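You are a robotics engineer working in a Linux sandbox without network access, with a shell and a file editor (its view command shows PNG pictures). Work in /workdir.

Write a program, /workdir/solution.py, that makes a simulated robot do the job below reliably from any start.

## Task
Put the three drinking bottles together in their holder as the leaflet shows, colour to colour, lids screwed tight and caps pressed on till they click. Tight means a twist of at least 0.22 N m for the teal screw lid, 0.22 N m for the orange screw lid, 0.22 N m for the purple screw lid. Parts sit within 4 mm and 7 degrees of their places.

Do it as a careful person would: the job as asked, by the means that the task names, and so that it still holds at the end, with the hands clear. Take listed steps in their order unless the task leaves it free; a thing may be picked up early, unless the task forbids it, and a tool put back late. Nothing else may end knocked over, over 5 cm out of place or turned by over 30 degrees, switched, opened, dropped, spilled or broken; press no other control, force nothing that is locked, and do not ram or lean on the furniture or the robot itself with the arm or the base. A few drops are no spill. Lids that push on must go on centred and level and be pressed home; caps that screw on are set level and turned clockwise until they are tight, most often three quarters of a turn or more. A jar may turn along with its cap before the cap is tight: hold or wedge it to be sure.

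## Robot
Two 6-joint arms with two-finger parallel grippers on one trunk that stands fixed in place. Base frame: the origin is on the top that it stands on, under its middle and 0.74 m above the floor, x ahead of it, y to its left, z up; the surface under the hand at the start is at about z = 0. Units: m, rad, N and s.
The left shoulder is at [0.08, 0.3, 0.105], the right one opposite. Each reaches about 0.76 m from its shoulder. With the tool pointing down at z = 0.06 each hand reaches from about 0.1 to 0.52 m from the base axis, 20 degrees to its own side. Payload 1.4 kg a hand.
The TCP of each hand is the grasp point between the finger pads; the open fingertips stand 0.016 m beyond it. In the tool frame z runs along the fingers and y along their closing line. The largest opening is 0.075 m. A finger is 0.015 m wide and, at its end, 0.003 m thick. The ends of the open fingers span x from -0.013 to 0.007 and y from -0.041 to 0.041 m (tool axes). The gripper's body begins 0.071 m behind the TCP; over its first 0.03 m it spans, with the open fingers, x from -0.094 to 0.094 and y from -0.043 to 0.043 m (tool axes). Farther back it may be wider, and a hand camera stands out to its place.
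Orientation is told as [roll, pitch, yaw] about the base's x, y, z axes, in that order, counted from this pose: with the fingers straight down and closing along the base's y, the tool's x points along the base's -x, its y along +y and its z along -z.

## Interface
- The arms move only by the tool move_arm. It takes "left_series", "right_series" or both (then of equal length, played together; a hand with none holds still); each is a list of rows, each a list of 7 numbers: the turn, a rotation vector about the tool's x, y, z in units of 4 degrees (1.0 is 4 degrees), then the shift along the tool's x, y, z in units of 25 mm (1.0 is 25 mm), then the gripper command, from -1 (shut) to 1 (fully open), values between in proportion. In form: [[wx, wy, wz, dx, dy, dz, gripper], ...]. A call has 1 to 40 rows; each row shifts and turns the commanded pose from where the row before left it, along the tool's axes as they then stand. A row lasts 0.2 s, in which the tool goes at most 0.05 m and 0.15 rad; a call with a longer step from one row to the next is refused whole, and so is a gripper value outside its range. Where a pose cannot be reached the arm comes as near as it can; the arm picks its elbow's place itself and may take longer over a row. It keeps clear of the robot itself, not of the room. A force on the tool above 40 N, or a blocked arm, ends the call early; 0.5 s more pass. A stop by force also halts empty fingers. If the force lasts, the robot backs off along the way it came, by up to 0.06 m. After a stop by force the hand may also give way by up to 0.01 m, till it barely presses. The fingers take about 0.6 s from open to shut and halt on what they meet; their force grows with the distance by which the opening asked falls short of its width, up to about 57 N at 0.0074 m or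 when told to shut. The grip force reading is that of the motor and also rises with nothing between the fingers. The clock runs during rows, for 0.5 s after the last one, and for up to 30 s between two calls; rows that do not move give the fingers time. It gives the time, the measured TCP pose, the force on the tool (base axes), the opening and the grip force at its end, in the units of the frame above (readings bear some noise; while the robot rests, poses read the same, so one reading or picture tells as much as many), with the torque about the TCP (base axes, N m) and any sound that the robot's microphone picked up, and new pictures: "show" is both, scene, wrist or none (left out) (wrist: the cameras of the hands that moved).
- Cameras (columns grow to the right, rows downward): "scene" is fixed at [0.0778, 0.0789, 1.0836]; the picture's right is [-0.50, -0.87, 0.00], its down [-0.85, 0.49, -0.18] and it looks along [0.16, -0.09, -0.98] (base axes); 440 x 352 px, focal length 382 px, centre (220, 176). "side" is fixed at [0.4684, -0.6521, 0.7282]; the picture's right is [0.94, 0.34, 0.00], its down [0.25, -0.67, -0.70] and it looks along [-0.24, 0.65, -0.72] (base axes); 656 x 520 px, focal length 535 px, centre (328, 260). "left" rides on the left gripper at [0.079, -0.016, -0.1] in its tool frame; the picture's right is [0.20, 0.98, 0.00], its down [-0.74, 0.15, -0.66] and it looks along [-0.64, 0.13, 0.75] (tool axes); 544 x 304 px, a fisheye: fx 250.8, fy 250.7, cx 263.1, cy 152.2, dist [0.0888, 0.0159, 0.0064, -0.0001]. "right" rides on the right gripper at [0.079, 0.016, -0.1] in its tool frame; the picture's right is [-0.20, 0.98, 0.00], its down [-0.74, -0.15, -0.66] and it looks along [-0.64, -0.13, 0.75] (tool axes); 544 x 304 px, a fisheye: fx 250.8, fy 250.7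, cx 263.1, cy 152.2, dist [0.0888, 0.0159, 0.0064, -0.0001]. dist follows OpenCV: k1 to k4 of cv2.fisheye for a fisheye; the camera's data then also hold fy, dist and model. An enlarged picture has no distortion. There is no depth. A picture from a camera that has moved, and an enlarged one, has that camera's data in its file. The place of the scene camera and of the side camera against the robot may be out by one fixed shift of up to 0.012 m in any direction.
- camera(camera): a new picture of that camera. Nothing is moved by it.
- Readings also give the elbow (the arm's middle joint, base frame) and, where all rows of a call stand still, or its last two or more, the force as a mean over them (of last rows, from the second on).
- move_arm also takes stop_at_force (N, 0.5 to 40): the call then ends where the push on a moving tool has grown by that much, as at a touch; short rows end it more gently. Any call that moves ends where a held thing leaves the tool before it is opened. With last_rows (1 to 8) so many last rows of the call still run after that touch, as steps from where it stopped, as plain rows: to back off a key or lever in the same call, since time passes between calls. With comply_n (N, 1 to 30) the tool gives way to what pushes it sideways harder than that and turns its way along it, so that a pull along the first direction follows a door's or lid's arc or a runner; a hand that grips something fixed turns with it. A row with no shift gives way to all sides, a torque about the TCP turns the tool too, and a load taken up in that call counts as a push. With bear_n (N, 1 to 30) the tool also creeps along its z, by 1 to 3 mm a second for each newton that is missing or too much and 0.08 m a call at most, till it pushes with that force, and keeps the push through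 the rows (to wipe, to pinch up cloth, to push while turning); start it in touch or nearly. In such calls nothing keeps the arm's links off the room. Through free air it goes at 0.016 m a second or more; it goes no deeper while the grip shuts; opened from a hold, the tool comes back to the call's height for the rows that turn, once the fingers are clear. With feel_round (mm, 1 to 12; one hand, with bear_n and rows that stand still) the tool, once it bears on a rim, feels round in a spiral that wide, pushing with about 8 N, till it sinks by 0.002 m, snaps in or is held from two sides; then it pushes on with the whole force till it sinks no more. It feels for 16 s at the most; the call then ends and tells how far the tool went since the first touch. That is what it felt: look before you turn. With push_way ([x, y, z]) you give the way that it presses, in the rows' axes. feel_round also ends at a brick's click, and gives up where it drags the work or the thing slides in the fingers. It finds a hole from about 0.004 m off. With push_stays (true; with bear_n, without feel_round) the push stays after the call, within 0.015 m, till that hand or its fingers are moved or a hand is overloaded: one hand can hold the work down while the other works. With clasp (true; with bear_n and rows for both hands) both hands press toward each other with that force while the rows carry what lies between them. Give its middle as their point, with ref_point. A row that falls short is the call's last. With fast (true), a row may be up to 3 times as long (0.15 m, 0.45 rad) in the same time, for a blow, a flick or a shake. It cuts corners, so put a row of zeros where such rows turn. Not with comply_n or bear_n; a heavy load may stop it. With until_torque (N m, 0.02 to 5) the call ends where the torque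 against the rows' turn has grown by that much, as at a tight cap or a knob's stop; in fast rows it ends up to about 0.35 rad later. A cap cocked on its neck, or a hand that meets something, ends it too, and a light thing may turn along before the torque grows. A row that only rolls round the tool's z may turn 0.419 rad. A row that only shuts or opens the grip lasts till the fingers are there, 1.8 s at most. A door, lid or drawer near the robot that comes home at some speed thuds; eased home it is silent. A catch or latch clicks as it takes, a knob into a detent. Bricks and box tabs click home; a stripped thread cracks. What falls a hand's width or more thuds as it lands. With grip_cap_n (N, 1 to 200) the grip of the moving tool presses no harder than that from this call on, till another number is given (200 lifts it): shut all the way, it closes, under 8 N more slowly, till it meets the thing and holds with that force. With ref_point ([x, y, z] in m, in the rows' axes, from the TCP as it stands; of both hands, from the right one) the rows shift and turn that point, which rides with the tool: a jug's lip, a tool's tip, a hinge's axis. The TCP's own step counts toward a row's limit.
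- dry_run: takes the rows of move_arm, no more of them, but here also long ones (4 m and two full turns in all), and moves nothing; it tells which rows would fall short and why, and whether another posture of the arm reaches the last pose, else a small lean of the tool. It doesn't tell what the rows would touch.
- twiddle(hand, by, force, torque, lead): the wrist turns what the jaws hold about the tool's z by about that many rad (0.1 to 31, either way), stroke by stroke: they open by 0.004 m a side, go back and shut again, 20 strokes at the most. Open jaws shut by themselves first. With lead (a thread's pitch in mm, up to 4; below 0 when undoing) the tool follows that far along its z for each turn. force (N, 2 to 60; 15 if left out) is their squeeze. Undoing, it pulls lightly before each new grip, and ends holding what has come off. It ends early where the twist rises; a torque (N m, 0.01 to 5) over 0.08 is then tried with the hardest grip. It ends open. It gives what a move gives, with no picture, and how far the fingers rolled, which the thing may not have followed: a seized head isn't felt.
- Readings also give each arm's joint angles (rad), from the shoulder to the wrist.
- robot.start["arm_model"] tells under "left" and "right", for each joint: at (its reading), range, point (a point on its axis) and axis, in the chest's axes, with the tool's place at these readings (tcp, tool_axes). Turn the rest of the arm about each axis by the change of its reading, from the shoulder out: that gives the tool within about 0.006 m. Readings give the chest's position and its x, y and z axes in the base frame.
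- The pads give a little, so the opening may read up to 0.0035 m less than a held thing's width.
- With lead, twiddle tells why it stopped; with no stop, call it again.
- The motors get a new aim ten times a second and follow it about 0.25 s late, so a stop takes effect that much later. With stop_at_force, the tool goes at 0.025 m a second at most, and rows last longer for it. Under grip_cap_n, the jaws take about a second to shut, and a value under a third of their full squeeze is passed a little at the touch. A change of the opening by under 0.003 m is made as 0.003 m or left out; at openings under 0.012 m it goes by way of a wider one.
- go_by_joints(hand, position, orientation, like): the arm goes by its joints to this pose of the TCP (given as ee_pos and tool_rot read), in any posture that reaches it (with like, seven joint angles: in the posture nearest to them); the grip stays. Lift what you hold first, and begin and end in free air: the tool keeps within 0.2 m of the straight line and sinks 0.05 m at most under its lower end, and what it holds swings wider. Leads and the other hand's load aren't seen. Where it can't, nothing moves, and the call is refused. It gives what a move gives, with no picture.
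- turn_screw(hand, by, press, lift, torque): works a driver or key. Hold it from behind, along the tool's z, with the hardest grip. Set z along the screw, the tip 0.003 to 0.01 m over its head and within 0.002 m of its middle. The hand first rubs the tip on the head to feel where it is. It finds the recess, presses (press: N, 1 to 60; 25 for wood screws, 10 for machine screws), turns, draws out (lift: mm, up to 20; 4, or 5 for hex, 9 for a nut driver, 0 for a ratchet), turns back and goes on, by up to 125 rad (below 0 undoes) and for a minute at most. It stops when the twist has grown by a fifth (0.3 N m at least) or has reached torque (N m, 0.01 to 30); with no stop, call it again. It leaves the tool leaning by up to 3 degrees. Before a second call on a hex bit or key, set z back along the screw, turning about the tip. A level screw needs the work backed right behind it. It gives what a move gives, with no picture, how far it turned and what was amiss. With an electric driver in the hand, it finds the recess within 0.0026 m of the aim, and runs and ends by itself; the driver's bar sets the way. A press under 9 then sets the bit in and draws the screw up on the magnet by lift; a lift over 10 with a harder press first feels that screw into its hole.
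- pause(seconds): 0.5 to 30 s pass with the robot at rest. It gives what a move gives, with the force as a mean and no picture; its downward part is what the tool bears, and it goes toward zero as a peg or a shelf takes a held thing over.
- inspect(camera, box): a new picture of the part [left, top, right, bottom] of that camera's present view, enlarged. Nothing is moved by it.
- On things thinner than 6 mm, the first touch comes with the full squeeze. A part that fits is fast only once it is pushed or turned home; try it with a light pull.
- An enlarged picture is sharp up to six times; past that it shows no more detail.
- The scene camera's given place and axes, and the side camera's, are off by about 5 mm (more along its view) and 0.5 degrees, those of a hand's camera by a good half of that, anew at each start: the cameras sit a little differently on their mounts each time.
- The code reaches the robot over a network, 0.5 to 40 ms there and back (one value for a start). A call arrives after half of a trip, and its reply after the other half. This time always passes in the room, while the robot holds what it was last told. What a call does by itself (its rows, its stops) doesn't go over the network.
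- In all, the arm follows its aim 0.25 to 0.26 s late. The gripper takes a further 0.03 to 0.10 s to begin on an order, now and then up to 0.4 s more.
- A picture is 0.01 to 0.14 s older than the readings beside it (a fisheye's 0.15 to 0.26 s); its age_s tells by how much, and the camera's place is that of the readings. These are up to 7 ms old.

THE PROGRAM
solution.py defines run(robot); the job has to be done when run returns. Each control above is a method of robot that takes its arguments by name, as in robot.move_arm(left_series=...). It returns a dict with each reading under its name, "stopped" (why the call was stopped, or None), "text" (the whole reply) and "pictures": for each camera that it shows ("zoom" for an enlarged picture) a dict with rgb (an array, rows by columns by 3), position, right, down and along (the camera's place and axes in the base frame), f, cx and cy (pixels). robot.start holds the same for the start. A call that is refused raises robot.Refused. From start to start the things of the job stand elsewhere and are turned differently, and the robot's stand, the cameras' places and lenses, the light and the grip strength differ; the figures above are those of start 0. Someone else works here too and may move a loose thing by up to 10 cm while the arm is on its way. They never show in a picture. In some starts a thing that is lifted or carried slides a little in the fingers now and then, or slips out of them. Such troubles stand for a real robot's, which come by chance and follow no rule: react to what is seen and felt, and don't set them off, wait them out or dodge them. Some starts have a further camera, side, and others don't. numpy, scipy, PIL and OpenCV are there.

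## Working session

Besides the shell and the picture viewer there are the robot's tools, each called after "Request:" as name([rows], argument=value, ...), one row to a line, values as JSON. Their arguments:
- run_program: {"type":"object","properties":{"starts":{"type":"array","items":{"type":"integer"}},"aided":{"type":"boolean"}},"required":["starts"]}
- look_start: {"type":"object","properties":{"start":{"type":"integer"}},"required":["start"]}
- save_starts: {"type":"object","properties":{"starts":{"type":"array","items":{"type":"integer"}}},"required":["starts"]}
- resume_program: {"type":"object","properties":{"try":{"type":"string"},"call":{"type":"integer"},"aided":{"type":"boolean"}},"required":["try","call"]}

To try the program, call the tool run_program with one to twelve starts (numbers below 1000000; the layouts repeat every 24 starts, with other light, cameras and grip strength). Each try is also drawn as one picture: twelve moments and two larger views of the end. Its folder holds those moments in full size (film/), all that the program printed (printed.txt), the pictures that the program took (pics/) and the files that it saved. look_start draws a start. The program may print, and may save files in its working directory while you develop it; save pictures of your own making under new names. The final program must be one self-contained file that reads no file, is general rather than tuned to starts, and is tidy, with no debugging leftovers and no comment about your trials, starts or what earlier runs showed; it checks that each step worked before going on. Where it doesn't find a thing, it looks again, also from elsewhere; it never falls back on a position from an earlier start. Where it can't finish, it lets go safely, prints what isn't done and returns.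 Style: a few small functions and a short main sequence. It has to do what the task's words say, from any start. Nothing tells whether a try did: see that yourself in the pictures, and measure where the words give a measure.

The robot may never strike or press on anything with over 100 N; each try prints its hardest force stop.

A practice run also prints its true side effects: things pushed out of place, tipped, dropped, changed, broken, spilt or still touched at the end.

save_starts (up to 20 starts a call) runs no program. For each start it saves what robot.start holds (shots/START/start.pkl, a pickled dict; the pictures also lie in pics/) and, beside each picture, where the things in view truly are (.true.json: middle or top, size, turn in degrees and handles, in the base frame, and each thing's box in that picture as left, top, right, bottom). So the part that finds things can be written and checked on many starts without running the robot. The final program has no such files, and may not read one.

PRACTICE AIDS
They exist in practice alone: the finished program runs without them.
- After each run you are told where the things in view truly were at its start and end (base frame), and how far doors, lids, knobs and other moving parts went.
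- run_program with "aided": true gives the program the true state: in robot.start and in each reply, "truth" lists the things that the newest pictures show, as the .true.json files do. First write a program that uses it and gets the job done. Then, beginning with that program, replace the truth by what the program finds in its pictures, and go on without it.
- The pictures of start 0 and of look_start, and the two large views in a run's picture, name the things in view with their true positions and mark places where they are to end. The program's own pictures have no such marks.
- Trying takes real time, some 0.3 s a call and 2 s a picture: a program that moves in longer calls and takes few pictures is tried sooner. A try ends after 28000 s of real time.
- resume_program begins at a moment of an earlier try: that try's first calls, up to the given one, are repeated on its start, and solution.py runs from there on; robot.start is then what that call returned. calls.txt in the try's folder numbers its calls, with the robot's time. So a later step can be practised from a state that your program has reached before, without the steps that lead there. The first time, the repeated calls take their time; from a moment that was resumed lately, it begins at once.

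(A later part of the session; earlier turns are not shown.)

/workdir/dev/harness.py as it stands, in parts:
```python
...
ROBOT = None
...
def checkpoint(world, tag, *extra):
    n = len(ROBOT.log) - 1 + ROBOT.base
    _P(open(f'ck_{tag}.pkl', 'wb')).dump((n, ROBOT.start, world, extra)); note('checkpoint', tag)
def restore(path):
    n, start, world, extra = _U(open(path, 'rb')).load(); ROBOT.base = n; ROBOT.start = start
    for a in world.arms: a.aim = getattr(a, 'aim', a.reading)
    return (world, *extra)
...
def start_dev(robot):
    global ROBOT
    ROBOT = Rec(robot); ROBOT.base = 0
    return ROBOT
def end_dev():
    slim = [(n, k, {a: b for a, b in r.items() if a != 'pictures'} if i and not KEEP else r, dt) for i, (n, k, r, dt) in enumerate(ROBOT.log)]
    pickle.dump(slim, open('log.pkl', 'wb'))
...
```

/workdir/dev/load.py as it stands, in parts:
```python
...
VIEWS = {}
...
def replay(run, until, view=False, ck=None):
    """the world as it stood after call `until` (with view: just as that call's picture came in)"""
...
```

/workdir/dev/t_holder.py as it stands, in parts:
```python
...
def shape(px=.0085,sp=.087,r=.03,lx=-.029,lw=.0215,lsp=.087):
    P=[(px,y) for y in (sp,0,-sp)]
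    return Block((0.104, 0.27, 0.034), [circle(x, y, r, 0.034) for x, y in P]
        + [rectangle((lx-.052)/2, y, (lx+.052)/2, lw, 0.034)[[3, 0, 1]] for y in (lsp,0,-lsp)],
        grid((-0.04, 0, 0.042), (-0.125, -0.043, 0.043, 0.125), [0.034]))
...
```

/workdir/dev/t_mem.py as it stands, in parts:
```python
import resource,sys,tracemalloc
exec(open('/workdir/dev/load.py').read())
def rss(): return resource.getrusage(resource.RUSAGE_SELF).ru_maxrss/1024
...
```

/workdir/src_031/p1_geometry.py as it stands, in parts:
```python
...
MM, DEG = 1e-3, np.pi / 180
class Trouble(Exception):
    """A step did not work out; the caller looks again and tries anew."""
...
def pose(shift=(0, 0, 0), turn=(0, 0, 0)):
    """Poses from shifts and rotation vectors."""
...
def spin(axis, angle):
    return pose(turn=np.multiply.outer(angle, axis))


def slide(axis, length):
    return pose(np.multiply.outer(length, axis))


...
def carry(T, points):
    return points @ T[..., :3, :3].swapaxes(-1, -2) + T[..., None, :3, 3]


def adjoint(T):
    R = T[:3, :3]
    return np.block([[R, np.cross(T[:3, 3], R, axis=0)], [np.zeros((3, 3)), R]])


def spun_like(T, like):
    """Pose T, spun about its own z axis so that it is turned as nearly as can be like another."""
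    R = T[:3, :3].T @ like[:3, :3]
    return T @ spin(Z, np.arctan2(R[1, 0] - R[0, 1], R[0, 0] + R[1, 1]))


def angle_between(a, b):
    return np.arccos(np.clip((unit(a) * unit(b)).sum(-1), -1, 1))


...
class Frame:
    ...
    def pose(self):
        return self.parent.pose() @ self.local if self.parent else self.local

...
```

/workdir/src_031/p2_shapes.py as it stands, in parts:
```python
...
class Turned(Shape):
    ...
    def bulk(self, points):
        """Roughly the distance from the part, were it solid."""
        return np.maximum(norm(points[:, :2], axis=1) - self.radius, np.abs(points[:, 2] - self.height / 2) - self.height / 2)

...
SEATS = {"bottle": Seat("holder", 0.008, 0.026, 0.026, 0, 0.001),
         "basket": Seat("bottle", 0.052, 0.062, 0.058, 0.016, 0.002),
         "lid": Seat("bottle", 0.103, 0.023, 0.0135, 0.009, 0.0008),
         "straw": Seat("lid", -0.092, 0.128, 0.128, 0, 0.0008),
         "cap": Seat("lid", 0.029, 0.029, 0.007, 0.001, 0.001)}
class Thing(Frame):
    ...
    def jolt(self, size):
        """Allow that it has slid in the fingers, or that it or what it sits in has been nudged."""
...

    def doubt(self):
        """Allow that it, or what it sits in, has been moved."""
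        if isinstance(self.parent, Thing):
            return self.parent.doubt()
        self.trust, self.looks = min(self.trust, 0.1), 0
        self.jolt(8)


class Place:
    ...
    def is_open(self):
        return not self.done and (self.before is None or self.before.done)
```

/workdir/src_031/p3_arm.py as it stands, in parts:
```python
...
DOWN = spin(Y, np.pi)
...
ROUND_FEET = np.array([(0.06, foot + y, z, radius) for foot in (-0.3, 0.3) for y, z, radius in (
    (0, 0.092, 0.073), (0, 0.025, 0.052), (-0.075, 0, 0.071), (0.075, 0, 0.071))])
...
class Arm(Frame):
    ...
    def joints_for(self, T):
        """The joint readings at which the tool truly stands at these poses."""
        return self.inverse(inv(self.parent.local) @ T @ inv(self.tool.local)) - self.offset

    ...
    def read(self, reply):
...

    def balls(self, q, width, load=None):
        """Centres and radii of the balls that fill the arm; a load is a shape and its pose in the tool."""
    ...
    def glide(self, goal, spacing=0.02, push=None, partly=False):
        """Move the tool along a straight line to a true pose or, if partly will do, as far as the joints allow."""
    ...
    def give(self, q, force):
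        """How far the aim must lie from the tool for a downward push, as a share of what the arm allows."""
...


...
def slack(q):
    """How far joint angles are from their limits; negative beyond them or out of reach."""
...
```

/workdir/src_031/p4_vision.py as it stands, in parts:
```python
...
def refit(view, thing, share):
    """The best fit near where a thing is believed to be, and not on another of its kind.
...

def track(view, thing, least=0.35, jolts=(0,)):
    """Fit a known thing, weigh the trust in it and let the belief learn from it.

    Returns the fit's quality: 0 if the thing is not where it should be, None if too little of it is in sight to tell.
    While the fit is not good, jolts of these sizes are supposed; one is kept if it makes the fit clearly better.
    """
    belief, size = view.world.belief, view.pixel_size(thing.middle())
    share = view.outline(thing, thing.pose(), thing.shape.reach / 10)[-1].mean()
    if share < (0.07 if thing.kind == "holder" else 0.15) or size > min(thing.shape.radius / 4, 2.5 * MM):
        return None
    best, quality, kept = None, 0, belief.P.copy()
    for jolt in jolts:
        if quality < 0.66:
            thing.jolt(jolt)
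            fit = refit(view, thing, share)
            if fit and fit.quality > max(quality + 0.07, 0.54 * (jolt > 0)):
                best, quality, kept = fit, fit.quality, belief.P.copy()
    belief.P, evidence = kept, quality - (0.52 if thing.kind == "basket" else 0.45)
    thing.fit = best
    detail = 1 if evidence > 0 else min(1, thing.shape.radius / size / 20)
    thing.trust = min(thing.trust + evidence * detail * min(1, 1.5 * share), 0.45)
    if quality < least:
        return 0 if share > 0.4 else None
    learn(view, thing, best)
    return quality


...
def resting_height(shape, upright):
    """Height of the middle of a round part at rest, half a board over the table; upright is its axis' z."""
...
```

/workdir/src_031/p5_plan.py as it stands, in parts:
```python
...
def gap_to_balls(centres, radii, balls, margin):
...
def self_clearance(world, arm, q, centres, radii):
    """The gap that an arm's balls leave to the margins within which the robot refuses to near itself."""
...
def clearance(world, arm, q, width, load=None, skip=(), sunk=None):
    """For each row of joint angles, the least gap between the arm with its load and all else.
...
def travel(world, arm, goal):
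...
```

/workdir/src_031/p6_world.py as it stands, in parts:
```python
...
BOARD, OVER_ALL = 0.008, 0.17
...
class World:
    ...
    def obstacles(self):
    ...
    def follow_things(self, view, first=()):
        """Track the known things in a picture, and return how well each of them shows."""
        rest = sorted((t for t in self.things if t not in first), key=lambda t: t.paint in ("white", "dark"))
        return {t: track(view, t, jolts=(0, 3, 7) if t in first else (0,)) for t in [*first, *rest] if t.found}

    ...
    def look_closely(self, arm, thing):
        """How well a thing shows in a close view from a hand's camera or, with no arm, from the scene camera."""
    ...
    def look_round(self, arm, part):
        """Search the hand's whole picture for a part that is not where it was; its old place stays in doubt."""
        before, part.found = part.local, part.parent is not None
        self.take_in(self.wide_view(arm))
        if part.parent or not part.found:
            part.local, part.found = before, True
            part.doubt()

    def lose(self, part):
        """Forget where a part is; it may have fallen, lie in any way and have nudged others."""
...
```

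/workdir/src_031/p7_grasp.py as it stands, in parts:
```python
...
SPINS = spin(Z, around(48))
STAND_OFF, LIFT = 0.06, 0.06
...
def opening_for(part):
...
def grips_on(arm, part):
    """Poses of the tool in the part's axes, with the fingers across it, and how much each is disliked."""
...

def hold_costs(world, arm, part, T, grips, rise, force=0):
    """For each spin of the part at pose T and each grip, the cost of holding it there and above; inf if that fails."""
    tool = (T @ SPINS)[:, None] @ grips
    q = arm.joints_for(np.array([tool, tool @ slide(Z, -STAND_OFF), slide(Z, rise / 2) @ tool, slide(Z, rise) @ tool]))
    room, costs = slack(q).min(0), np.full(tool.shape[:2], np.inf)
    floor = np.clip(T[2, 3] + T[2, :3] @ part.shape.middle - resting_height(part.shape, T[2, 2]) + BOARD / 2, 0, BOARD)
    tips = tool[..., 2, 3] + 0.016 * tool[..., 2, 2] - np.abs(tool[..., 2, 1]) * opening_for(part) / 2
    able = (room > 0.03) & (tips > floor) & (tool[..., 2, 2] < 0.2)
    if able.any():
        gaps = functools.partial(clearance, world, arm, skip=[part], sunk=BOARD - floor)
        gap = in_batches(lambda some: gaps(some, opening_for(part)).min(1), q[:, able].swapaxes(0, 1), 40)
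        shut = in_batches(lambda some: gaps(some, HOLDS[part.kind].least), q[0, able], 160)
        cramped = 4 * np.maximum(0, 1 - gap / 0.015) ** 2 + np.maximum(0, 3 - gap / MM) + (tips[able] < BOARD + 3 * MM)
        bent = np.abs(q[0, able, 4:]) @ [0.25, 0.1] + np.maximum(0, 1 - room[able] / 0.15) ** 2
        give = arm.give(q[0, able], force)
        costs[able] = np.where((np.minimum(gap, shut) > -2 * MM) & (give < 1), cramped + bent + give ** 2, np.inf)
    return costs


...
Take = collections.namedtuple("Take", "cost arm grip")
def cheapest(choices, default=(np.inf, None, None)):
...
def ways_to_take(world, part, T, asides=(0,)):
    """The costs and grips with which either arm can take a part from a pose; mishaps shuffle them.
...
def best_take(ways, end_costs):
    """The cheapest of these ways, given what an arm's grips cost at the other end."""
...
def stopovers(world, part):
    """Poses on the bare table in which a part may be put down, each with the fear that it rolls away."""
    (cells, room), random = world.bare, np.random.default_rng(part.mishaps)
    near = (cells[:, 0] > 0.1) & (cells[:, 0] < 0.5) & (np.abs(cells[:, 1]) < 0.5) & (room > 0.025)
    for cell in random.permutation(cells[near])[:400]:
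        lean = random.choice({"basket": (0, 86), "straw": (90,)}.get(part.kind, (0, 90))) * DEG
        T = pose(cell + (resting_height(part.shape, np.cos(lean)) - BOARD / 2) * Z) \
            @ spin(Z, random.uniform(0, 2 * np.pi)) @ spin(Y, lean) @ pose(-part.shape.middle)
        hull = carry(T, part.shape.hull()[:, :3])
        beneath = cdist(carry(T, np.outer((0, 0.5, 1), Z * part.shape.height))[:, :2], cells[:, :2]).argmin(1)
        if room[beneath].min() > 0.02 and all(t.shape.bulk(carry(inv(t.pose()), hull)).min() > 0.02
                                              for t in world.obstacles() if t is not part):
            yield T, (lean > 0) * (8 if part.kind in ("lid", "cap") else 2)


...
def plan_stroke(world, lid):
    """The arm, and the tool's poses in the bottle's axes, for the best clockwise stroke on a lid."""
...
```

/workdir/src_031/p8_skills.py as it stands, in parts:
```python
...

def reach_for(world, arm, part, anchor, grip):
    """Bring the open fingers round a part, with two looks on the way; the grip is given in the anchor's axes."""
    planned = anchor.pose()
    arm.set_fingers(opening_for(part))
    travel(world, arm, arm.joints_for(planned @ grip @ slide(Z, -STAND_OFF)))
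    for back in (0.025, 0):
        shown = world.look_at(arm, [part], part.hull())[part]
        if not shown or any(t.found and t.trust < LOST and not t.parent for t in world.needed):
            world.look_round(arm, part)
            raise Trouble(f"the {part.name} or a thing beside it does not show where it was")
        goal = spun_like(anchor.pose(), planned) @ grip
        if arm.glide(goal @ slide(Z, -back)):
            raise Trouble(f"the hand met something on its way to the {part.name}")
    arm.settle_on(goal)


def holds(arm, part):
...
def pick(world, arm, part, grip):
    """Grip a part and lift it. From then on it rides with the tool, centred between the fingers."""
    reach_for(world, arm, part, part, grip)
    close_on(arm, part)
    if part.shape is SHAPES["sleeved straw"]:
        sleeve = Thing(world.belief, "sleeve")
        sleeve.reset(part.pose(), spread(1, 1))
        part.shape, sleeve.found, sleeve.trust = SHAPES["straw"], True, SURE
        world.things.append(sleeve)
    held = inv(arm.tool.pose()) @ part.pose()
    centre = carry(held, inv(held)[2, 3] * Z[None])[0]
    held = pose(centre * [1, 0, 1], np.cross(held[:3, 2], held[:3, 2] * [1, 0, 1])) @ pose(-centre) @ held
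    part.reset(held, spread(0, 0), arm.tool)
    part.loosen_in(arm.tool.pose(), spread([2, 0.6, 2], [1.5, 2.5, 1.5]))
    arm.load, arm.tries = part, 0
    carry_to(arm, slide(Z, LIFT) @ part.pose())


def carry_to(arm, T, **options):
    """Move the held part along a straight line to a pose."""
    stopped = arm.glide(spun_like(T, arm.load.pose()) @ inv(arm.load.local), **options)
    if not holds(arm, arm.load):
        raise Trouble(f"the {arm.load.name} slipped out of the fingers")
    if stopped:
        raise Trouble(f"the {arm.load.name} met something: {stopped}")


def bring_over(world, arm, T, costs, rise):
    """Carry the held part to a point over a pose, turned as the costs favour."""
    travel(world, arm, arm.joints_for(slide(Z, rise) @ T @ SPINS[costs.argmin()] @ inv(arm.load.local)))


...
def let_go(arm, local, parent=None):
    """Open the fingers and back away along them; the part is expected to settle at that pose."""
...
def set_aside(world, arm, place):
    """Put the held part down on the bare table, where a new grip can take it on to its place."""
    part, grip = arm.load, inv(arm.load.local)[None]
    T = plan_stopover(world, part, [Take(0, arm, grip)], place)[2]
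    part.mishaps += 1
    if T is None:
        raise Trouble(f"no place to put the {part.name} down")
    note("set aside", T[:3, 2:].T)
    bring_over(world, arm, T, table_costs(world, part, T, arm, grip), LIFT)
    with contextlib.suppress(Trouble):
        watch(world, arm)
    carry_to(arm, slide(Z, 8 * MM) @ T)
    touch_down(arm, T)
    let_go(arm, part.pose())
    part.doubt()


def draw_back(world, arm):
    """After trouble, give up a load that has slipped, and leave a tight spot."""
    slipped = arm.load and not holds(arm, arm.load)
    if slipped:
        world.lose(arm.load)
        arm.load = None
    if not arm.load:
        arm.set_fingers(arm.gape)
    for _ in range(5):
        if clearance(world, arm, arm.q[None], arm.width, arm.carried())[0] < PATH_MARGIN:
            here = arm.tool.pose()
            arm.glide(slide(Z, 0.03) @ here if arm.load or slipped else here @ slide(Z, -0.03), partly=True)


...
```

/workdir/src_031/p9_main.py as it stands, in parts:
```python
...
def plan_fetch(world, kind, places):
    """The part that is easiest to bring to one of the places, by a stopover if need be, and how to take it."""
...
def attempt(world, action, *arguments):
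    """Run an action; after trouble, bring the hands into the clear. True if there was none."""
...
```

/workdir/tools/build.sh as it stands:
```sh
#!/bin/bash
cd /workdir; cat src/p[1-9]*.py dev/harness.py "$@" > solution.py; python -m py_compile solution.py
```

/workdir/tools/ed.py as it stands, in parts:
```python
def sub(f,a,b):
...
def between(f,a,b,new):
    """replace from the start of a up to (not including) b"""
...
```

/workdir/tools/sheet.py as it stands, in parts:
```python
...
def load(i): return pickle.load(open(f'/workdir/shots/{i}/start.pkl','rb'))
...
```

```bash
cd /workdir; awk -F'[][]' '$2>=969 && $2<=1172' runs/031_start20/notes.txt | grep -v "move" | grep -E "pC|TROUBLE|plan|width" | cut -c1-200; cd runs/031_start20/ov; python /workdir/tools/mont.py /workdir/view/m.png 3 0.6 $(ls 0985.jpg 0986.jpg 1083.jpg 1084.jpg 1085.jpg 1086.jpg 1087.jpg 1088.jpg 1153.jpg 1154.jpg 1155.jpg 1156.jpg 1163.jpg 1164.jpg 1166.jpg 2>/dev/null | head -12)
```

```text
[969] TROUBLE the left arm did not get there: the held thing left the tool (injected)
[981]   found pC[ 0.34  -0.051  0.024]z0.01 lost missing
[982]   see scene H:80 pB:69 pL:72 S:78 pC:44
[984]   see hand H:73 pC!:22
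[985]   found pC[ 0.338 -0.054  0.026]z0.19 lost missing
[986]   see scene H:80 pB:70 pL:72 S:78 pC:55
[988]   see hand H:84 pC:48 V:41
[989]   see scene H:80 pB:69 pL:72 S:79 pC:56
[991]   see hand H:68 pC:51
[992] plan teal cap 0.8959531647706316 left [ 0.4157  0.2778 -0.866   0.      0.      0.029 ] [ 0.0251  0.0006  0.9997  0.1552 -0.179   0.0038]
[1001] width 0.0378 52.0
[1038]   see scene H:90 tB:81 oB:70 pB:63 tL:64 oL:63 pL:69 S:72 S:68 tC:69 oC:83 pC:62 U:70 U:74 U:73 V:54 V:54 V:54
[1038] plan orange cap 0.9406865655647991 left [ 0.0566  0.8642 -0.5     0.      0.      0.023 ] [-0.1459 -0.2274  0.9628  0.235  -0.2984  0.0057]
[1047] width 0.0375 51.2
[1081]   see scene H:90 tB:79 oB:77 pB:63 tL:63 oL:62 pL:68 S:69 tC:69 oC:71 pC:62 U:70 U:74 U:72 V:54 V:54 V:54
[1081] plan purple cap 7.241520798743078 right [ 0.7404  0.6493 -0.1736 -0.0091 -0.      0.0302] [ 0.9174 -0.371   0.1439  0.3263 -0.0462  0.0197]
[1084]   see hand pC:54
[1085]   see scene H:80 pB:68 pL:73 S:79 pC:54
[1087]   see hand pC:46
[1088]   see scene H:79 pB:70 pL:73 S:78 pC:58
[1093] width 0.0353 51.5
[1094] TROUBLE the purple cap met something: it fell short
[1108]   see hand pL:hid oC:56 pC!:21
[1109]   see scene H:74 pB:71 oL:69 pL:74 oC:77 pC:61
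[1110]   see hand pL:hid pC:37
[1111]   see scene H:72 pB:72 oL:70 pL:73 oC:81 pC:69
[1111] TROUBLE the right arm cannot follow a straight line
[1124]   see hand pC:44 V:54 V:57
[1125]   see scene pC:47
[1140]   see scene H:89 tB:78 oB:78 pB:62 tL:63 oL:63 pL:68 S:68 tC:71 oC:69 pC:57 U:70 U:73 U:72 V!:12 V!:11 V!:14
[1141]   see scene pC:46
[1143]   see hand pC:47
[1144]   see scene pC:45
[1146]   see hand pC:47
[1147]   see scene pC:48
[1149]   see hand pC:48
[1150] plan purple cap 1.5369672350412038 right [ 0.9377  0.0615 -0.342   0.      0.      0.023 ] [ 0.6382 -0.7602 -0.1217  0.2601 -0.1186  0.0319]
[1153]   see hand pC:65
[1154]   see scene pC:45
[1156]   see hand pC:57
[1157]   see scene pC:43
[1160] width 0.0369 52.1
[1163]   see hand oL:69 pL:hid S:62 tC:67 oC:57 pC:46
[1164]   see scene H:73 pB:74 oL:69 pL:71 oC:77 pC:64
[1166]   see hand oL:74 pL:82 S:70 oC:60 pC:48
[1167]   see scene H:78 pB:72 oL:71 pL:71 oC:79 pC:67
[1169]   see hand oL:63 pL:80 S:71 oC:88 pC:47
[1170]   see scene H:77 pB:73 oL:70 pL:73 oC:78 pC:69
```

```bash
cd /workdir; export OMP_NUM_THREADS=1 OPENBLAS_NUM_THREADS=1; cat > dev/t_x.py <<'E'
exec(open('/workdir/dev/load.py').read())
def turn_over(self):
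    flip = slide(Z, self.shape.height) @ DOWN
    F = np.eye(len(self.belief.P))
    F[self.slot, self.slot] = adjoint(flip)
    self.local, self.belief.P = self.local @ flip, F @ self.belief.P @ F.T
for n in map(int, sys.argv[3:]):
    w = replay(sys.argv[1], n, view=True); v = VIEWS['last']
    t = [t for t in w.things if t.name == sys.argv[2]][0]
    out = []
    for j in (0, 3):
        t.jolt(j)
        for k in range(2):
            f = refit(v, t, 0.3); out.append(f and round(f.quality, 2)); turn_over(t)
    print(n, 'scene' if v.camera is w.scene else 'hand', out, t.pose()[:3, 2].round(2), flush=True)
E
QUIET=1 SRC=src_031 python dev/t_x.py 031_start20 "purple cap" 982 984 986 988 991 1084 1085 1087 1141 1143 1146 1153 1156 1163 1164 1166 2>&1 | grep -v Trouble
```

```text
982 scene [np.float64(0.44), np.float64(0.33), np.float64(0.5), np.float64(0.31)] [-0.33 -0.94  0.01]
984 hand [np.float64(0.22), np.float64(0.22), np.float64(0.23), np.float64(0.23)] [-0.33 -0.94  0.01]
986 scene [np.float64(0.45), np.float64(0.59), np.float64(0.55), np.float64(0.6)] [ 0.91 -0.37  0.19]
988 hand [np.float64(0.48), np.float64(0.84), np.float64(0.42), np.float64(0.84)] [ 0.92 -0.37  0.15]
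991 hand [np.float64(0.51), np.float64(0.67), np.float64(0.53), np.float64(0.67)] [ 0.92 -0.37  0.15]
1084 hand [np.float64(0.46), np.float64(0.35), np.float64(0.54), np.float64(0.7)] [ 0.92 -0.37  0.14]
1085 scene [np.float64(0.54), np.float64(0.62), np.float64(0.57), np.float64(0.61)] [ 0.92 -0.37  0.14]
1087 hand [np.float64(0.46), np.float64(0.65), np.float64(0.48), np.float64(0.65)] [ 0.92 -0.37  0.14]
1141 scene [np.float64(0.46), np.float64(0.37), np.float64(0.46), np.float64(0.81)] [ 0.64 -0.76 -0.12]
1143 hand [np.float64(0.47), np.float64(0.58), np.float64(0.47), np.float64(0.8)] [ 0.64 -0.76 -0.12]
1146 hand [np.float64(0.47), np.float64(0.58), np.float64(0.47), np.float64(0.79)] [ 0.64 -0.76 -0.12]
1153 hand [np.float64(0.4), np.float64(0.47), np.float64(0.55), np.float64(0.85)] [ 0.64 -0.76 -0.12]
1156 hand [np.float64(0.57), np.float64(0.41), np.float64(0.58), np.float64(0.83)] [ 0.65 -0.76 -0.03]
1163 hand [np.float64(0.46), np.float64(0.68), np.float64(0.5), np.float64(0.68)] [0.01 0.01 1.  ]
1164 scene [np.float64(0.63), np.float64(0.68), np.float64(0.64), np.float64(0.7)] [0.01 0.01 1.  ]
1166 hand [np.float64(0.48), np.float64(0.6), np.float64(0.49), np.float64(0.6)] [0.03 0.01 1.  ]
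```

View /workdir/view/m.png

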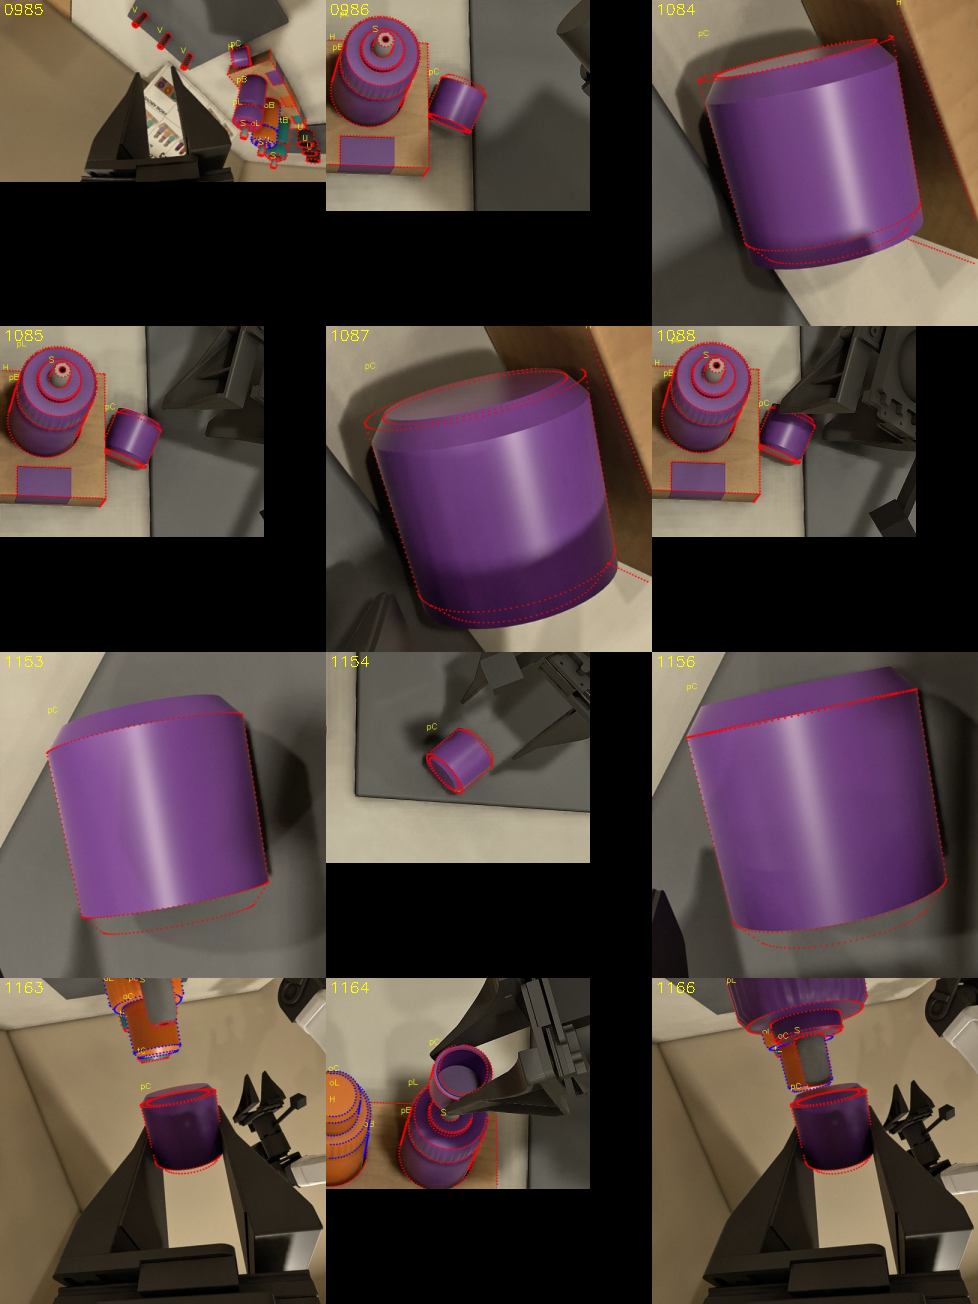

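```bash
cd /workdir; export OMP_NUM_THREADS=1 OPENBLAS_NUM_THREADS=1; cat > /tmp/e.py <<'E'
from ed import *
sub('src/p2_shapes.py', '''    def doubt(self):
''', '''    def turn_over(self):
        """Suppose that it lies the other way round."""
        flip, F = slide(Z, self.shape.height) @ spin(Y, np.pi), np.eye(len(self.belief.P))
        F[self.slot, self.slot] = adjoint(flip)
        self.local, self.belief.P = self.local @ flip, F @ self.belief.P @ F.T

    def suppositions(self):
        """What may have happened to it, if it does not show as expected."""
        fallen = self.mishaps and self.kind in SEATS and not isinstance(self.parent, Thing)
        return [lambda: self.jolt(3), lambda: self.jolt(7)] + [self.turn_over] * bool(fallen)

    def doubt(self):
''')
sub('src/p4_vision.py', 'def track(view, thing, least=0.35, jolts=(0,)):', 'def track(view, thing, least=0.35, suppositions=()):')
sub('src/p4_vision.py', '''    While the fit is not good, jolts of these sizes are supposed; one is kept if it makes the fit clearly better.
''', '''    While the fit is not good, the suppositions are tried; one is kept if it makes the fit clearly better.
''')
between('src/p4_vision.py', '    best, quality, kept = None, 0, belief.P.copy()\n', '    thing.fit = best\n', '''    best, kept = refit(view, thing, share), (belief.P.copy(), thing.local)
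    quality = best.quality if best else 0
    for suppose in suppositions:
        if quality < 0.66:
            suppose()
            fit = refit(view, thing, share)
            if fit and fit.quality > max(quality + 0.07, 0.54):
                best, quality, kept = fit, fit.quality, (belief.P.copy(), thing.local)
    (belief.P, thing.local), evidence = kept, quality - (0.52 if thing.kind == "basket" else 0.45)
''')
sub('src/p6_world.py', "track(view, t, jolts=(0, 3, 7) if t in first else (0,))", "track(view, t, suppositions=t.suppositions() * (t in first))")
sub('src/p8_skills.py', '''        goal = spun_like(anchor.pose(), planned) @ grip
''', '''        if angle_between(anchor.pose()[:3, 2], planned[:3, 2]) > ASKEW:
            raise Trouble(f"the {part.name} lies otherwise than it seemed")
        goal = spun_like(anchor.pose(), planned) @ grip
''')
sub('src/p8_skills.py', '''    stopped = arm.glide(spun_like(T, arm.load.pose())''', '''    if angle_between(T[:3, 2], arm.load.pose()[:3, 2]) > ASKEW:
        raise Trouble(f"the {arm.load.name} has turned in the fingers")
    stopped = arm.glide(spun_like(T, arm.load.pose())''')
sub('src/p8_skills.py', '''def reach_for(''', '''ASKEW = 25 * DEG


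def reach_for(''')
sub('src/p7_grasp.py', '''the cost of holding it there and above; inf if that fails."""
''', '''the cost of holding it there and above; inf if that fails.

    With each mishap of the part, tighter spots are dared, at a high cost.
    """
    daring = min(part.mishaps, 3)
''')
sub('src/p7_grasp.py', 'able = (room > 0.03) &', 'able = (room > 0.03 - 0.02 * daring) &')
sub('src/p7_grasp.py', '''        give = arm.give(q[0, able], force)
        costs[able] = np.where((np.minimum(gap, shut) > -2 * MM) & (give < 1), cramped + bent + give ** 2, np.inf)
''', '''        give, gap = arm.give(q[0, able], force), np.minimum(gap, shut) / MM
        dared = 200 * np.maximum(0, 0.03 - room[able]) + 4 * np.maximum(0, -2 - gap)
        costs[able] = np.where((gap > -2 - daring) & (give < 1), cramped + bent + dared + give ** 2, np.inf)
''')
sub('src/p7_grasp.py', '''each with the fear that it rolls away."""''', '''some a little above it, and the fear it rolls away."""''')
sub('src/p7_grasp.py', '''        T = pose(cell + (resting_height(part.shape, np.cos(lean)) - BOARD / 2) * Z) \\''', '''        fall = random.choice((0, 0.016 * bool(part.mishaps)))
        T = pose(cell + (resting_height(part.shape, np.cos(lean)) - BOARD / 2 + fall) * Z) \\''')
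sub('src/p7_grasp.py', '''(8 if part.kind in ("lid", "cap") else 2)''', '''(8 if part.kind in ("lid", "cap") else 2) + 400 * fall''')
sub('src/p9_main.py', '''            part.doubt()
            world.look_closely(move_to_face''', '''            part.mishaps += 1
            part.doubt()
            world.look_closely(move_to_face''')
E
PYTHONPATH=tools python /tmp/e.py; cat tools/ed.py; sed -n '/^def track/,/^def resting_poses/p' src/p4_vision.py
```

```text
def sub(f,a,b):
    f='/workdir/'+f
    s=open(f).read(); assert s.count(a)==1,(f,a,s.count(a)); open(f,'w').write(s.replace(a,b))
def between(f,a,b,new):
    """replace from the start of a up to (not including) b"""
    f='/workdir/'+f
    s=open(f).read(); assert s.count(a)==1,(f,a,s.count(a)); i=s.index(a); j=s.index(b,i+1) if b else len(s)
    open(f,'w').write(s[:i]+new+s[j:])
def track(view, thing, least=0.35, suppositions=()):
    """Fit a known thing, weigh the trust in it and let the belief learn from it.

    Returns the fit's quality: 0 if the thing is not where it should be, None if too little of it is in sight to tell.
    While the fit is not good, the suppositions are tried; one is kept if it makes the fit clearly better.
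    """
    belief, size = view.world.belief, view.pixel_size(thing.middle())
    share = view.outline(thing, thing.pose(), thing.shape.reach / 10)[-1].mean()
    if share < (0.07 if thing.kind == "holder" else 0.15) or size > min(thing.shape.radius / 4, 2.5 * MM):
        return None
    best, kept = refit(view, thing, share), (belief.P.copy(), thing.local)
    quality = best.quality if best else 0
    for suppose in suppositions:
        if quality < 0.66:
            suppose()
            fit = refit(view, thing, share)
            if fit and fit.quality > max(quality + 0.07, 0.54):
                best, quality, kept = fit, fit.quality, (belief.P.copy(), thing.local)
    (belief.P, thing.local), evidence = kept, quality - (0.52 if thing.kind == "basket" else 0.45)
    thing.fit = best
    detail = 1 if evidence > 0 else min(1, thing.shape.radius / size / 20)
    thing.trust = min(thing.trust + evidence * detail * min(1, 1.5 * share), 0.45)
    if quality < least:
        return 0 if share > 0.4 else None
    learn(view, thing, best)
    return quality


def resting_poses(thing, spot):
```

```bash
cd /workdir; export OMP_NUM_THREADS=1 OPENBLAS_NUM_THREADS=1; cat > /tmp/e.py <<'E'
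from ed import *
between('src/p7_grasp.py', 'def stopovers(', 'def plan_stroke(', '''def stopovers(world, part):
    """Poses on the bare table in which a part may be put down, how far it would fall, and the fear that it rolls."""
    (cells, room), random = world.bare, np.random.default_rng(part.mishaps)
    near = (cells[:, 0] > 0.1) & (cells[:, 0] < 0.5) & (np.abs(cells[:, 1]) < 0.5) & (room > 0.025)
    for cell in random.permutation(cells[near])[:400]:
        lean = random.choice({"basket": (0, 86), "straw": (90,)}.get(part.kind, (0, 90))) * DEG
        fall = random.choice((0, 0.016)) if part.mishaps else 0
        T = pose(cell + (resting_height(part.shape, np.cos(lean)) - BOARD / 2) * Z) \\
            @ spin(Z, random.uniform(0, 2 * np.pi)) @ spin(Y, lean) @ pose(-part.shape.middle)
        hull = carry(T, part.shape.hull()[:, :3])
        beneath = cdist(carry(T, np.outer((0, 0.5, 1), Z * part.shape.height))[:, :2], cells[:, :2]).argmin(1)
        if room[beneath].min() > 0.02 and all(t.shape.bulk(carry(inv(t.pose()), hull)).min() > 0.02
                                              for t in world.obstacles() if t is not part):
            yield T, fall, (lean > 0) * (8 if part.kind in ("lid", "cap") else 2) + 400 * fall


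def plan_stopover(world, part, ways, place):
    """A stopover from which a part can go on to its place, if it has one: the cost, the first take and the pose."""
    best, tried = (np.inf, None, None), 0
    for T, fall, fear in stopovers(world, part):
        take = best_take(ways, functools.partial(table_costs, world, part, slide(Z, fall) @ T))
        cost = take.cost + fear
        if cost + 1 < best[0]:
            if place:
                cost += best_take(ways_to_take(world, part, T), functools.partial(seat_costs, world, part, place)).cost
            best = cheapest([best, (cost, take, slide(Z, fall) @ T)])
        tried += 1 + 4 * np.isfinite(best[0])
        if tried > 150:
            break
    return best


''')
E
PYTHONPATH=tools python /tmp/e.py; cat > dev/t_x.py <<'E'
exec(open('/workdir/dev/load.py').read())
def ck(run, n):
    cks = {int(f.split('_')[-1][:-4]): f for f in glob.glob(f'/workdir/runs/{run}/ck_*_*.pkl')}
    return restore(cks[min(cks, key=lambda k: abs(k - n))])[0]
w = ck('031_start10', 383)
arm = w.arms[0]; part = arm.load; grip = inv(part.local)[None]
for m in (2, 3, 4):
    part.mishaps = m; t0 = time.time()
    c, _, T = plan_stopover(w, part, [Take(0, arm, grip)], w.places['basket'][1]); print(m, c, T is not None and T[:3, 2:].T.round(3), time.time() - t0)
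for run, n in (('031_start1', 382), ('031_start12', 319)):
    w = ck(run, n)
    part = [p for p in w.parts['basket'] if not p.parent][0]
    for m in (1, 2, 3):
        part.mishaps = m; t0 = time.time()
        ways = ways_to_take(w, part, part.pose(), (0, 6 * MM, -6 * MM))
        print(run, m, [(x.arm.name, len(x.cost), x.cost.min().round(1)) for x in ways], time.time() - t0)
        if ways:
            try: plan_fetch(w, 'basket', [p for p in w.places['basket'] if p.is_open()]); print(time.time() - t0)
            except Exception as e: print(repr(e))
E
python dev/t_x.py
```

```text
2 11.73517713640177 [[ 0.5   -0.863  0.07 ]
 [ 0.442  0.333  0.035]] 1.5611093044281006
3 22.309441698612066 [[0.96  0.27  0.07 ]
 [0.164 0.181 0.035]] 0.7096250057220459
4 10.758383939720412 [[ 0.961 -0.266  0.07 ]
 [ 0.114  0.131  0.035]] 1.2871575355529785
031_start1 1 [] 1.3503544330596924
031_start1 2 [] 1.3996598720550537
031_start1 3 [] 1.55281400680542
031_start12 1 [] 1.1358370780944824
031_start12 2 [] 1.2561559677124023
031_start12 3 [] 1.4122323989868164
```

```bash
cd /workdir; export OMP_NUM_THREADS=1 OPENBLAS_NUM_THREADS=1; cat > dev/t_x.py <<'E'
exec(open('/workdir/dev/load.py').read())
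for run, n in (('031_start1', 382), ('031_start12', 319)):
    cks = {int(f.split('_')[-1][:-4]): f for f in glob.glob(f'/workdir/runs/{run}/ck_*_*.pkl')}
    w, = restore(cks[min(cks, key=lambda k: abs(k - n))])
    part = [p for p in w.parts['basket'] if not p.parent][0]
    T = part.pose()
    for arm in w.arms[:1]:
        grips, dis = grips_on(arm, part)
        tool = (T @ SPINS)[:, None] @ grips
        q = arm.joints_for(np.array([tool, tool @ slide(Z, -STAND_OFF), slide(Z, LIFT / 2) @ tool, slide(Z, LIFT) @ tool]))
        room = slack(q)
        tips = tool[..., 2, 3] + 0.016 * tool[..., 2, 2] - np.abs(tool[..., 2, 1]) * opening_for(part) / 2
        able = (room.min(0) > -0.03) & (tips > 0) & (tool[..., 2, 2] < 0.2)
        g = clearance(w, arm, q[:, able], opening_for(part), skip=[part], sunk=BOARD)
        for sel in (g.min(0), g[:2].min(0), g[0]):
          for k in np.argsort(-sel)[:2]:
            c, r = arm.balls(q[:, able][:, k], opening_for(part))
            print(run, (g[:, k] / MM).round(1), tool[able][k][:3, 2].round(2), tool[able][k][:3, 3].round(3), room[:, able][:, k].round(2), 'self', self_clearance(w, arm, q[:, able][:, k], c, r).round(3), 'feet', gap_to_balls(c[..., 10:, :], r[10:], ROUND_FEET, 0).round(3))
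E
python dev/t_x.py
```

```text
031_start1 [-6.9 -4.6 -7.6 -7.9] [-0.3   0.32 -0.9 ] [0.133 0.31  0.033] [ 0.27  0.02  0.12 -0.01] self [-0.021 -0.014 -0.023 -0.024] feet [-0.021 -0.014 -0.023 -0.024]
031_start1 [-4.8 -2.2 -6.8 -8.3] [-0.41  0.18 -0.9 ] [0.133 0.311 0.033] [ 0.27  0.03  0.12 -0.01] self [-0.014 -0.007 -0.02  -0.025] feet [-0.014 -0.007 -0.02  -0.025]
031_start1 [-2.   3.8 -6.4 -9. ] [-0.48 -0.18 -0.86] [0.134 0.313 0.033] [ 0.27  0.03  0.12 -0.01] self [-0.006  0.004 -0.019 -0.027] feet [-0.006  0.004 -0.019 -0.027]
031_start1 [-2.5  8.8 -6.1 -9.4] [-0.46 -0.38 -0.8 ] [0.134 0.315 0.032] [ 0.26  0.02  0.12 -0.02] self [-0.008  0.009 -0.018 -0.028] feet [-0.008  0.009 -0.018 -0.028]
031_start1 [-2.   3.8 -6.4 -9. ] [-0.48 -0.18 -0.86] [0.134 0.313 0.033] [ 0.27  0.03  0.12 -0.01] self [-0.006  0.004 -0.019 -0.027] feet [-0.006  0.004 -0.019 -0.027]
031_start1 [-2.5  8.8 -6.1 -9.4] [-0.46 -0.38 -0.8 ] [0.134 0.315 0.032] [ 0.26  0.02  0.12 -0.02] self [-0.008  0.009 -0.018 -0.028] feet [-0.008  0.009 -0.018 -0.028]
031_start12 [-4.1 -4.6 -5.1 -6.8] [-0.06 -0.27 -0.96] [0.135 0.325 0.035] [0.33 0.11 0.21 0.08] self [-0.012 -0.007 -0.015 -0.02 ] feet [-0.012 -0.007 -0.015 -0.02 ]
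031_start12 [-5.3 -2.3 -6.2 -6.8] [-0.37  0.25 -0.89] [0.137 0.322 0.035] [ 0.26  0.02  0.12 -0.02] self [-0.016 -0.007 -0.019 -0.02 ] feet [-0.016 -0.007 -0.019 -0.02 ]
031_start12 [-2.2  5.8 -5.7 -7.3] [-0.49 -0.08 -0.87] [0.138 0.324 0.034] [ 0.26  0.03  0.12 -0.02] self [-0.007  0.006 -0.017 -0.022] feet [-0.007  0.006 -0.017 -0.022]
031_start12 [-2.5  8.3 -5.5 -7.6] [-0.44 -0.28 -0.85] [0.138 0.325 0.034] [ 0.28  0.04  0.13 -0.  ] self [-0.007  0.008 -0.016 -0.023] feet [-0.007  0.008 -0.016 -0.023]
031_start12 [-2.2  5.8 -5.7 -7.3] [-0.49 -0.08 -0.87] [0.138 0.324 0.034] [ 0.26  0.03  0.12 -0.02] self [-0.007  0.006 -0.017 -0.022] feet [-0.007  0.006 -0.017 -0.022]
031_start12 [ -2.4 -21.3  -5.8  -7.7] [-0.47 -0.43 -0.77] [0.138 0.326 0.034] [ 0.25  0.02  0.11 -0.02] self [-0.007  0.015 -0.017 -0.023] feet [-0.007  0.015 -0.017 -0.023]
```

```bash
cd /workdir; export OMP_NUM_THREADS=1 OPENBLAS_NUM_THREADS=1; cat > /tmp/e.py <<'E'
from ed import *
sub('src/p7_grasp.py', '''def hold_costs(''', '''def lifted(part, T, tool, rise):
    """Tool poses raised straight up. After mishaps, a lying part is rather drawn out along steep fingers."""
    drawn = (tool[..., 2:3, 2] < -0.7) & (part.mishaps > 2) & (abs(T[2, 2]) < 0.5)
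    return pose(rise * np.where(drawn, -tool[..., :3, 2], Z)) @ tool


def hold_costs(''')
sub('src/p7_grasp.py', '''    q = arm.joints_for(np.array([tool, tool @ slide(Z, -STAND_OFF), slide(Z, rise / 2) @ tool, slide(Z, rise) @ tool]))
''', '''    raised = [lifted(part, T, tool, height) for height in (rise / 2, rise)]
    q = arm.joints_for(np.array([tool, tool @ slide(Z, -STAND_OFF), *raised]))
''')
sub('src/p8_skills.py', "    carry_to(arm, slide(Z, LIFT) @ part.pose())", "    carry_to(arm, lifted(part, part.pose(), arm.tool.pose(), LIFT) @ held)")
sub('src/p8_skills.py', '''    travel(world, arm, arm.joints_for(slide(Z, rise) @ T @ SPINS[costs.argmin()] @ inv(arm.load.local)))
''', '''    tool = T @ SPINS[costs.argmin()] @ inv(arm.load.local)
    travel(world, arm, arm.joints_for(lifted(arm.load, T, tool, rise)))
''')
sub('src/p8_skills.py', '''    T = plan_stopover(world, part, [Take(0, arm, grip)], place)[2]
    part.mishaps += 1
    if T is None:
''', '''    T = plan_stopover(world, part, [Take(0, arm, grip)], place)[2]
    if T is None:
''')
sub('src/p8_skills.py', '''    let_go(arm, part.pose())
    part.doubt()
''', '''    let_go(arm, part.pose())
    part.mishaps += 1
    part.doubt()
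''')
sub('src/p8_skills.py', '''    slipped = arm.load and not holds(arm, arm.load)
    if slipped:
        world.lose(arm.load)
        arm.load = None
    if not arm.load:
''', '''    slipped = arm.load and not holds(arm, arm.load)
    if slipped:
        world.lose(arm.load)
        arm.load = None
    if arm.load:
        arm.load.mishaps += 1
    else:
''')
E
PYTHONPATH=tools python /tmp/e.py; ls dev; cat dev/res*.py; cat > dev/t_x.py <<'E'
exec(open('/workdir/dev/load.py').read())
def ck(run, n):
    cks = {int(f.split('_')[-1][:-4]): f for f in glob.glob(f'/workdir/runs/{run}/ck_*_*.pkl')}
    return restore(cks[min(cks, key=lambda k: abs(k - n))])[0]
for run, n in (('031_start1', 382), ('031_start12', 319)):
    w = ck(run, n)
    part = [p for p in w.parts['basket'] if not p.parent][0]
    for m in (3, 4):
        part.mishaps = m; t0 = time.time()
        ways = ways_to_take(w, part, part.pose(), (0, 6 * MM, -6 * MM))
        print(run, m, [(x.arm.name, len(x.cost), x.cost.min().round(1)) for x in ways], time.time() - t0)
        if ways:
            try: plan_fetch(w, 'basket', [p for p in w.places['basket'] if p.is_open()]); print(time.time() - t0)
            except Exception as e: print(repr(e))
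E
python dev/t_x.py
```

```text
__pycache__
base.py
cal.pkl
cal1.py
cal2.py
cal3.py
collect.py
dbg.py
e1.py
e2.py
e3.py
fit0.py
full.py
grip1.py
harness.py
kin.py
kin0.py
lf.py
load.py
prof1.py
prof2.py
room1.py
room2.py
stress.py
t_block.py
t_cam.py
t_drift.py
t_find.py
t_first.py
t_grip.py
t_held.py
t_holder.py
t_innov.py
t_mem.py
t_path.py
t_path2.py
t_plan.py
t_reach.py
t_self.py
t_self2.py
t_self3.py
t_self4.py
t_self5.py
t_self6.py
t_stiff.py
t_trials.py
t_unwrap.py
t_why.py
t_why2.py
t_x.py
vis0.py
x1.py
x10.py
x11.py
x12.py
x2.py
x3.py
x4.py
x5.py
x6.py
x7.py
x8.py
x9.py
031_start1 3 [('left', 7, np.float64(15.9)), ('left', 4, np.float64(26.2)), ('left', 7, np.float64(16.7))] 1.8999128341674805
    plan basket 24.526419234010454 left [ 0.8898 -0.3021  0.342  -0.0062  0.0021  0.0376] [-0.5607 -0.823   0.0913  0.1528  0.3451  0.023 ]
7.518160104751587
031_start1 4 [('left', 7, np.float64(17.1)), ('left', 4, np.float64(26.2)), ('left', 7, np.float64(17.3))] 1.8489115238189697
    plan basket 25.156038285892677 left [ 0.9216 -0.1833  0.342  -0.0053  0.0072  0.0376] [-0.5607 -0.823   0.0913  0.1528  0.3451  0.023 ]
6.123064756393433
031_start12 3 [('left', 5, np.float64(17.0)), ('left', 4, np.float64(24.6)), ('left', 6, np.float64(14.8))] 1.669440746307373
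    plan basket 13.1816451344225 left [ 0.8494  0.169  -0.5    -0.0048 -0.0071  0.0695] [0.4175 0.9056 0.0746 0.1073 0.2636 0.0235]
3.507624864578247
031_start12 4 [('left', 5, np.float64(15.3)), ('left', 4, np.float64(23.0)), ('left', 6, np.float64(13.4))] 1.619868278503418
    plan basket 15.486940283748595 left [ 0.8494  0.169  -0.5    -0.0048 -0.0071  0.0695] [0.4175 0.9056 0.0746 0.1073 0.2636 0.0235]
3.477220058441162cat: 'dev/res*.py': No such file or directory
```

```bash
cd /workdir; cat > dev/resume.py <<'E'
MAX_TROUBLES = 10
CASES = [('031_start12', 'basket', 305), ('031_start10', 'basket', 371), ('031_start20', 'cap', 1071)]
def run(robot):
    clock = robot.start['clock']
    run_, kind, n = min(CASES, key=lambda c: abs(pickle.load(open(f'/workdir/runs/{c[0]}/log.pkl', 'rb'))[c[2]][2]['clock'] - clock))
    start_dev(robot)
    try:
        world, = restore(f'/workdir/runs/{run_}/ck_{kind}_{n}.pkl')
        places = world.places[kind]
        while any(p.is_open() for p in places):
            checkpoint(world, f"{kind}_{len(ROBOT.log) - 1 + ROBOT.base}")
            attempt(world, advance, kind, [p for p in places if p.is_open()])
        attempt(world, clear_hands)
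    finally:
        end_dev()
E
ls runs/031_start20/ck_cap*; sed -n '303,308p' runs/031_start12/calls.txt | cut -c1-150; tools/build.sh dev/resume.py
```

```text
runs/031_start20/ck_cap_1028.pkl
runs/031_start20/ck_cap_1071.pkl
runs/031_start20/ck_cap_1096.pkl
runs/031_start20/ck_cap_1112.pkl
runs/031_start20/ck_cap_1130.pkl
runs/031_start20/ck_cap_1188.pkl
runs/031_start20/ck_cap_1225.pkl
runs/031_start20/ck_cap_1237.pkl
runs/031_start20/ck_cap_1264.pkl
runs/031_start20/ck_cap_1328.pkl
runs/031_start20/ck_cap_1340.pkl
runs/031_start20/ck_cap_1404.pkl
runs/031_start20/ck_cap_1436.pkl
runs/031_start20/ck_cap_947.pkl
runs/031_start20/ck_cap_971.pkl
303 365.1 s inspect
304 366.2 s move_arm
305 367.3 s move_arm
306 368.0 s move_arm
307 369.1 s move_arm
308 375.3 s move_arm
```

Request:
resume_program(try="031_start12", call=305, aided=true)

```text
start 12: the program crashed; ended at 367 s after 0 calls; force stops 0; side effects: drink basket teal is still touched; picture: runs/032_start12/film.png
truly, at the start (base frame, m): teal drinking bottle middle [0.428, 0.198, 0.065], turned -90.0 degrees; white fruit basket middle [0.175, 0.176, 0.037], turned 90.0 degrees; white straw middle [0.472, -0.308, 0.083], turned -91.0 degrees; orange drinking bottle middle [0.483, 0.124, 0.065], turned 86.0 degrees; white fruit basket middle [0.262, 0.285, 0.045], turned 81.0 degrees; white straw middle [0.47, -0.384, 0.083], turned -91.0 degrees; purple drinking bottle middle [0.381, 0.297, 0.065], turned 81.0 degrees; white fruit basket middle [0.505, 0.276, 0.045], turned 22.0 degrees; white straw middle [0.469, -0.46, 0.083], turned -91.0 degrees; teal screw lid middle [0.484, -0.255, 0.023], turned -99.0 degrees; teal dust cap middle [0.292, -0.457, 0.026], turned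 -91.0 degrees; orange screw lid middle [0.327, -0.3, 0.026], turned 8.0 degrees; orange dust cap middle [0.149, -0.44, 0.018], turned 71.0 degrees; purple screw lid middle [0.362, -0.386, 0.026], turned 4.0 degrees; purple dust cap middle [0.232, -0.361, 0.024], turned -122.0 degrees; grey bottle board middle [0.368, 0.198, 0.025], turned -90.0 degrees
truly, at the end (base frame, m): teal drinking bottle middle [0.35, -0.006, 0.065], turned -149.0 degrees; white fruit basket middle [0.122, 0.296, 0.022], turned 154.0 degrees; white straw middle [0.472, -0.308, 0.083], turned -91.0 degrees; orange drinking bottle middle [0.351, -0.092, 0.065], turned 52.0 degrees; white fruit basket middle [0.351, -0.179, 0.097], turned 38.0 degrees; white straw middle [0.47, -0.384, 0.083], turned -91.0 degrees; purple drinking bottle middle [0.35, -0.179, 0.065], turned 10.0 degrees; white fruit basket middle [0.35, -0.091, 0.097], turned -30.0 degrees; white straw middle [0.469, -0.46, 0.083], turned -91.0 degrees; teal screw lid middle [0.484, -0.255, 0.023], turned -99.0 degrees; teal dust cap middle [0.292, -0.457, 0.026], turned -91.0 degrees; orange screw lid middle [0.327, -0.3, 0.026], turned 8.0 degrees; orange dust cap middle [0.149, -0.44, 0.018], turned 71.0 degrees; purple screw lid middle [0.362, -0.386, 0.026], turned 4.0 degrees; purple dust cap middle [0.232, -0.361, 0.024], turned -122.0 degrees; grey bottle board middle [0.368, 0.198, 0.025], turned -90.0 degrees
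Traceback (most recent call last):
  File "solution.py", line 1944, in run
    run_, kind, n = min(CASES, key=lambda c: abs(pickle.load(open(f'/workdir/runs/{c[0]}/log.pkl', 'rb'))[c[2]][2]['clock'] - clock))
                    ~~~^^^^^^^^^^^^^^^^^^^^^^^^^^^^^^^^^^^^^^^^^^^^^^^^^^^^^^^^^^^^^^^^^^^^^^^^^^^^^^^^^^^^^^^^^^^^^^^^^^^^^^^^^^^^^^
  File "solution.py", line 1944, in <lambda>
    run_, kind, n = min(CASES, key=lambda c: abs(pickle.load(open(f'/workdir/runs/{c[0]}/log.pkl', 'rb'))[c[2]][2]['clock'] - clock))
                                                 ~~~~~~~~~~~~~~~~~~~~~~~~~~~~~~~~~~~~~~~~~~~~~~~~~~~~~~~~~~~~~~~~~^^^^^^^^^
KeyError: 'clock'
```

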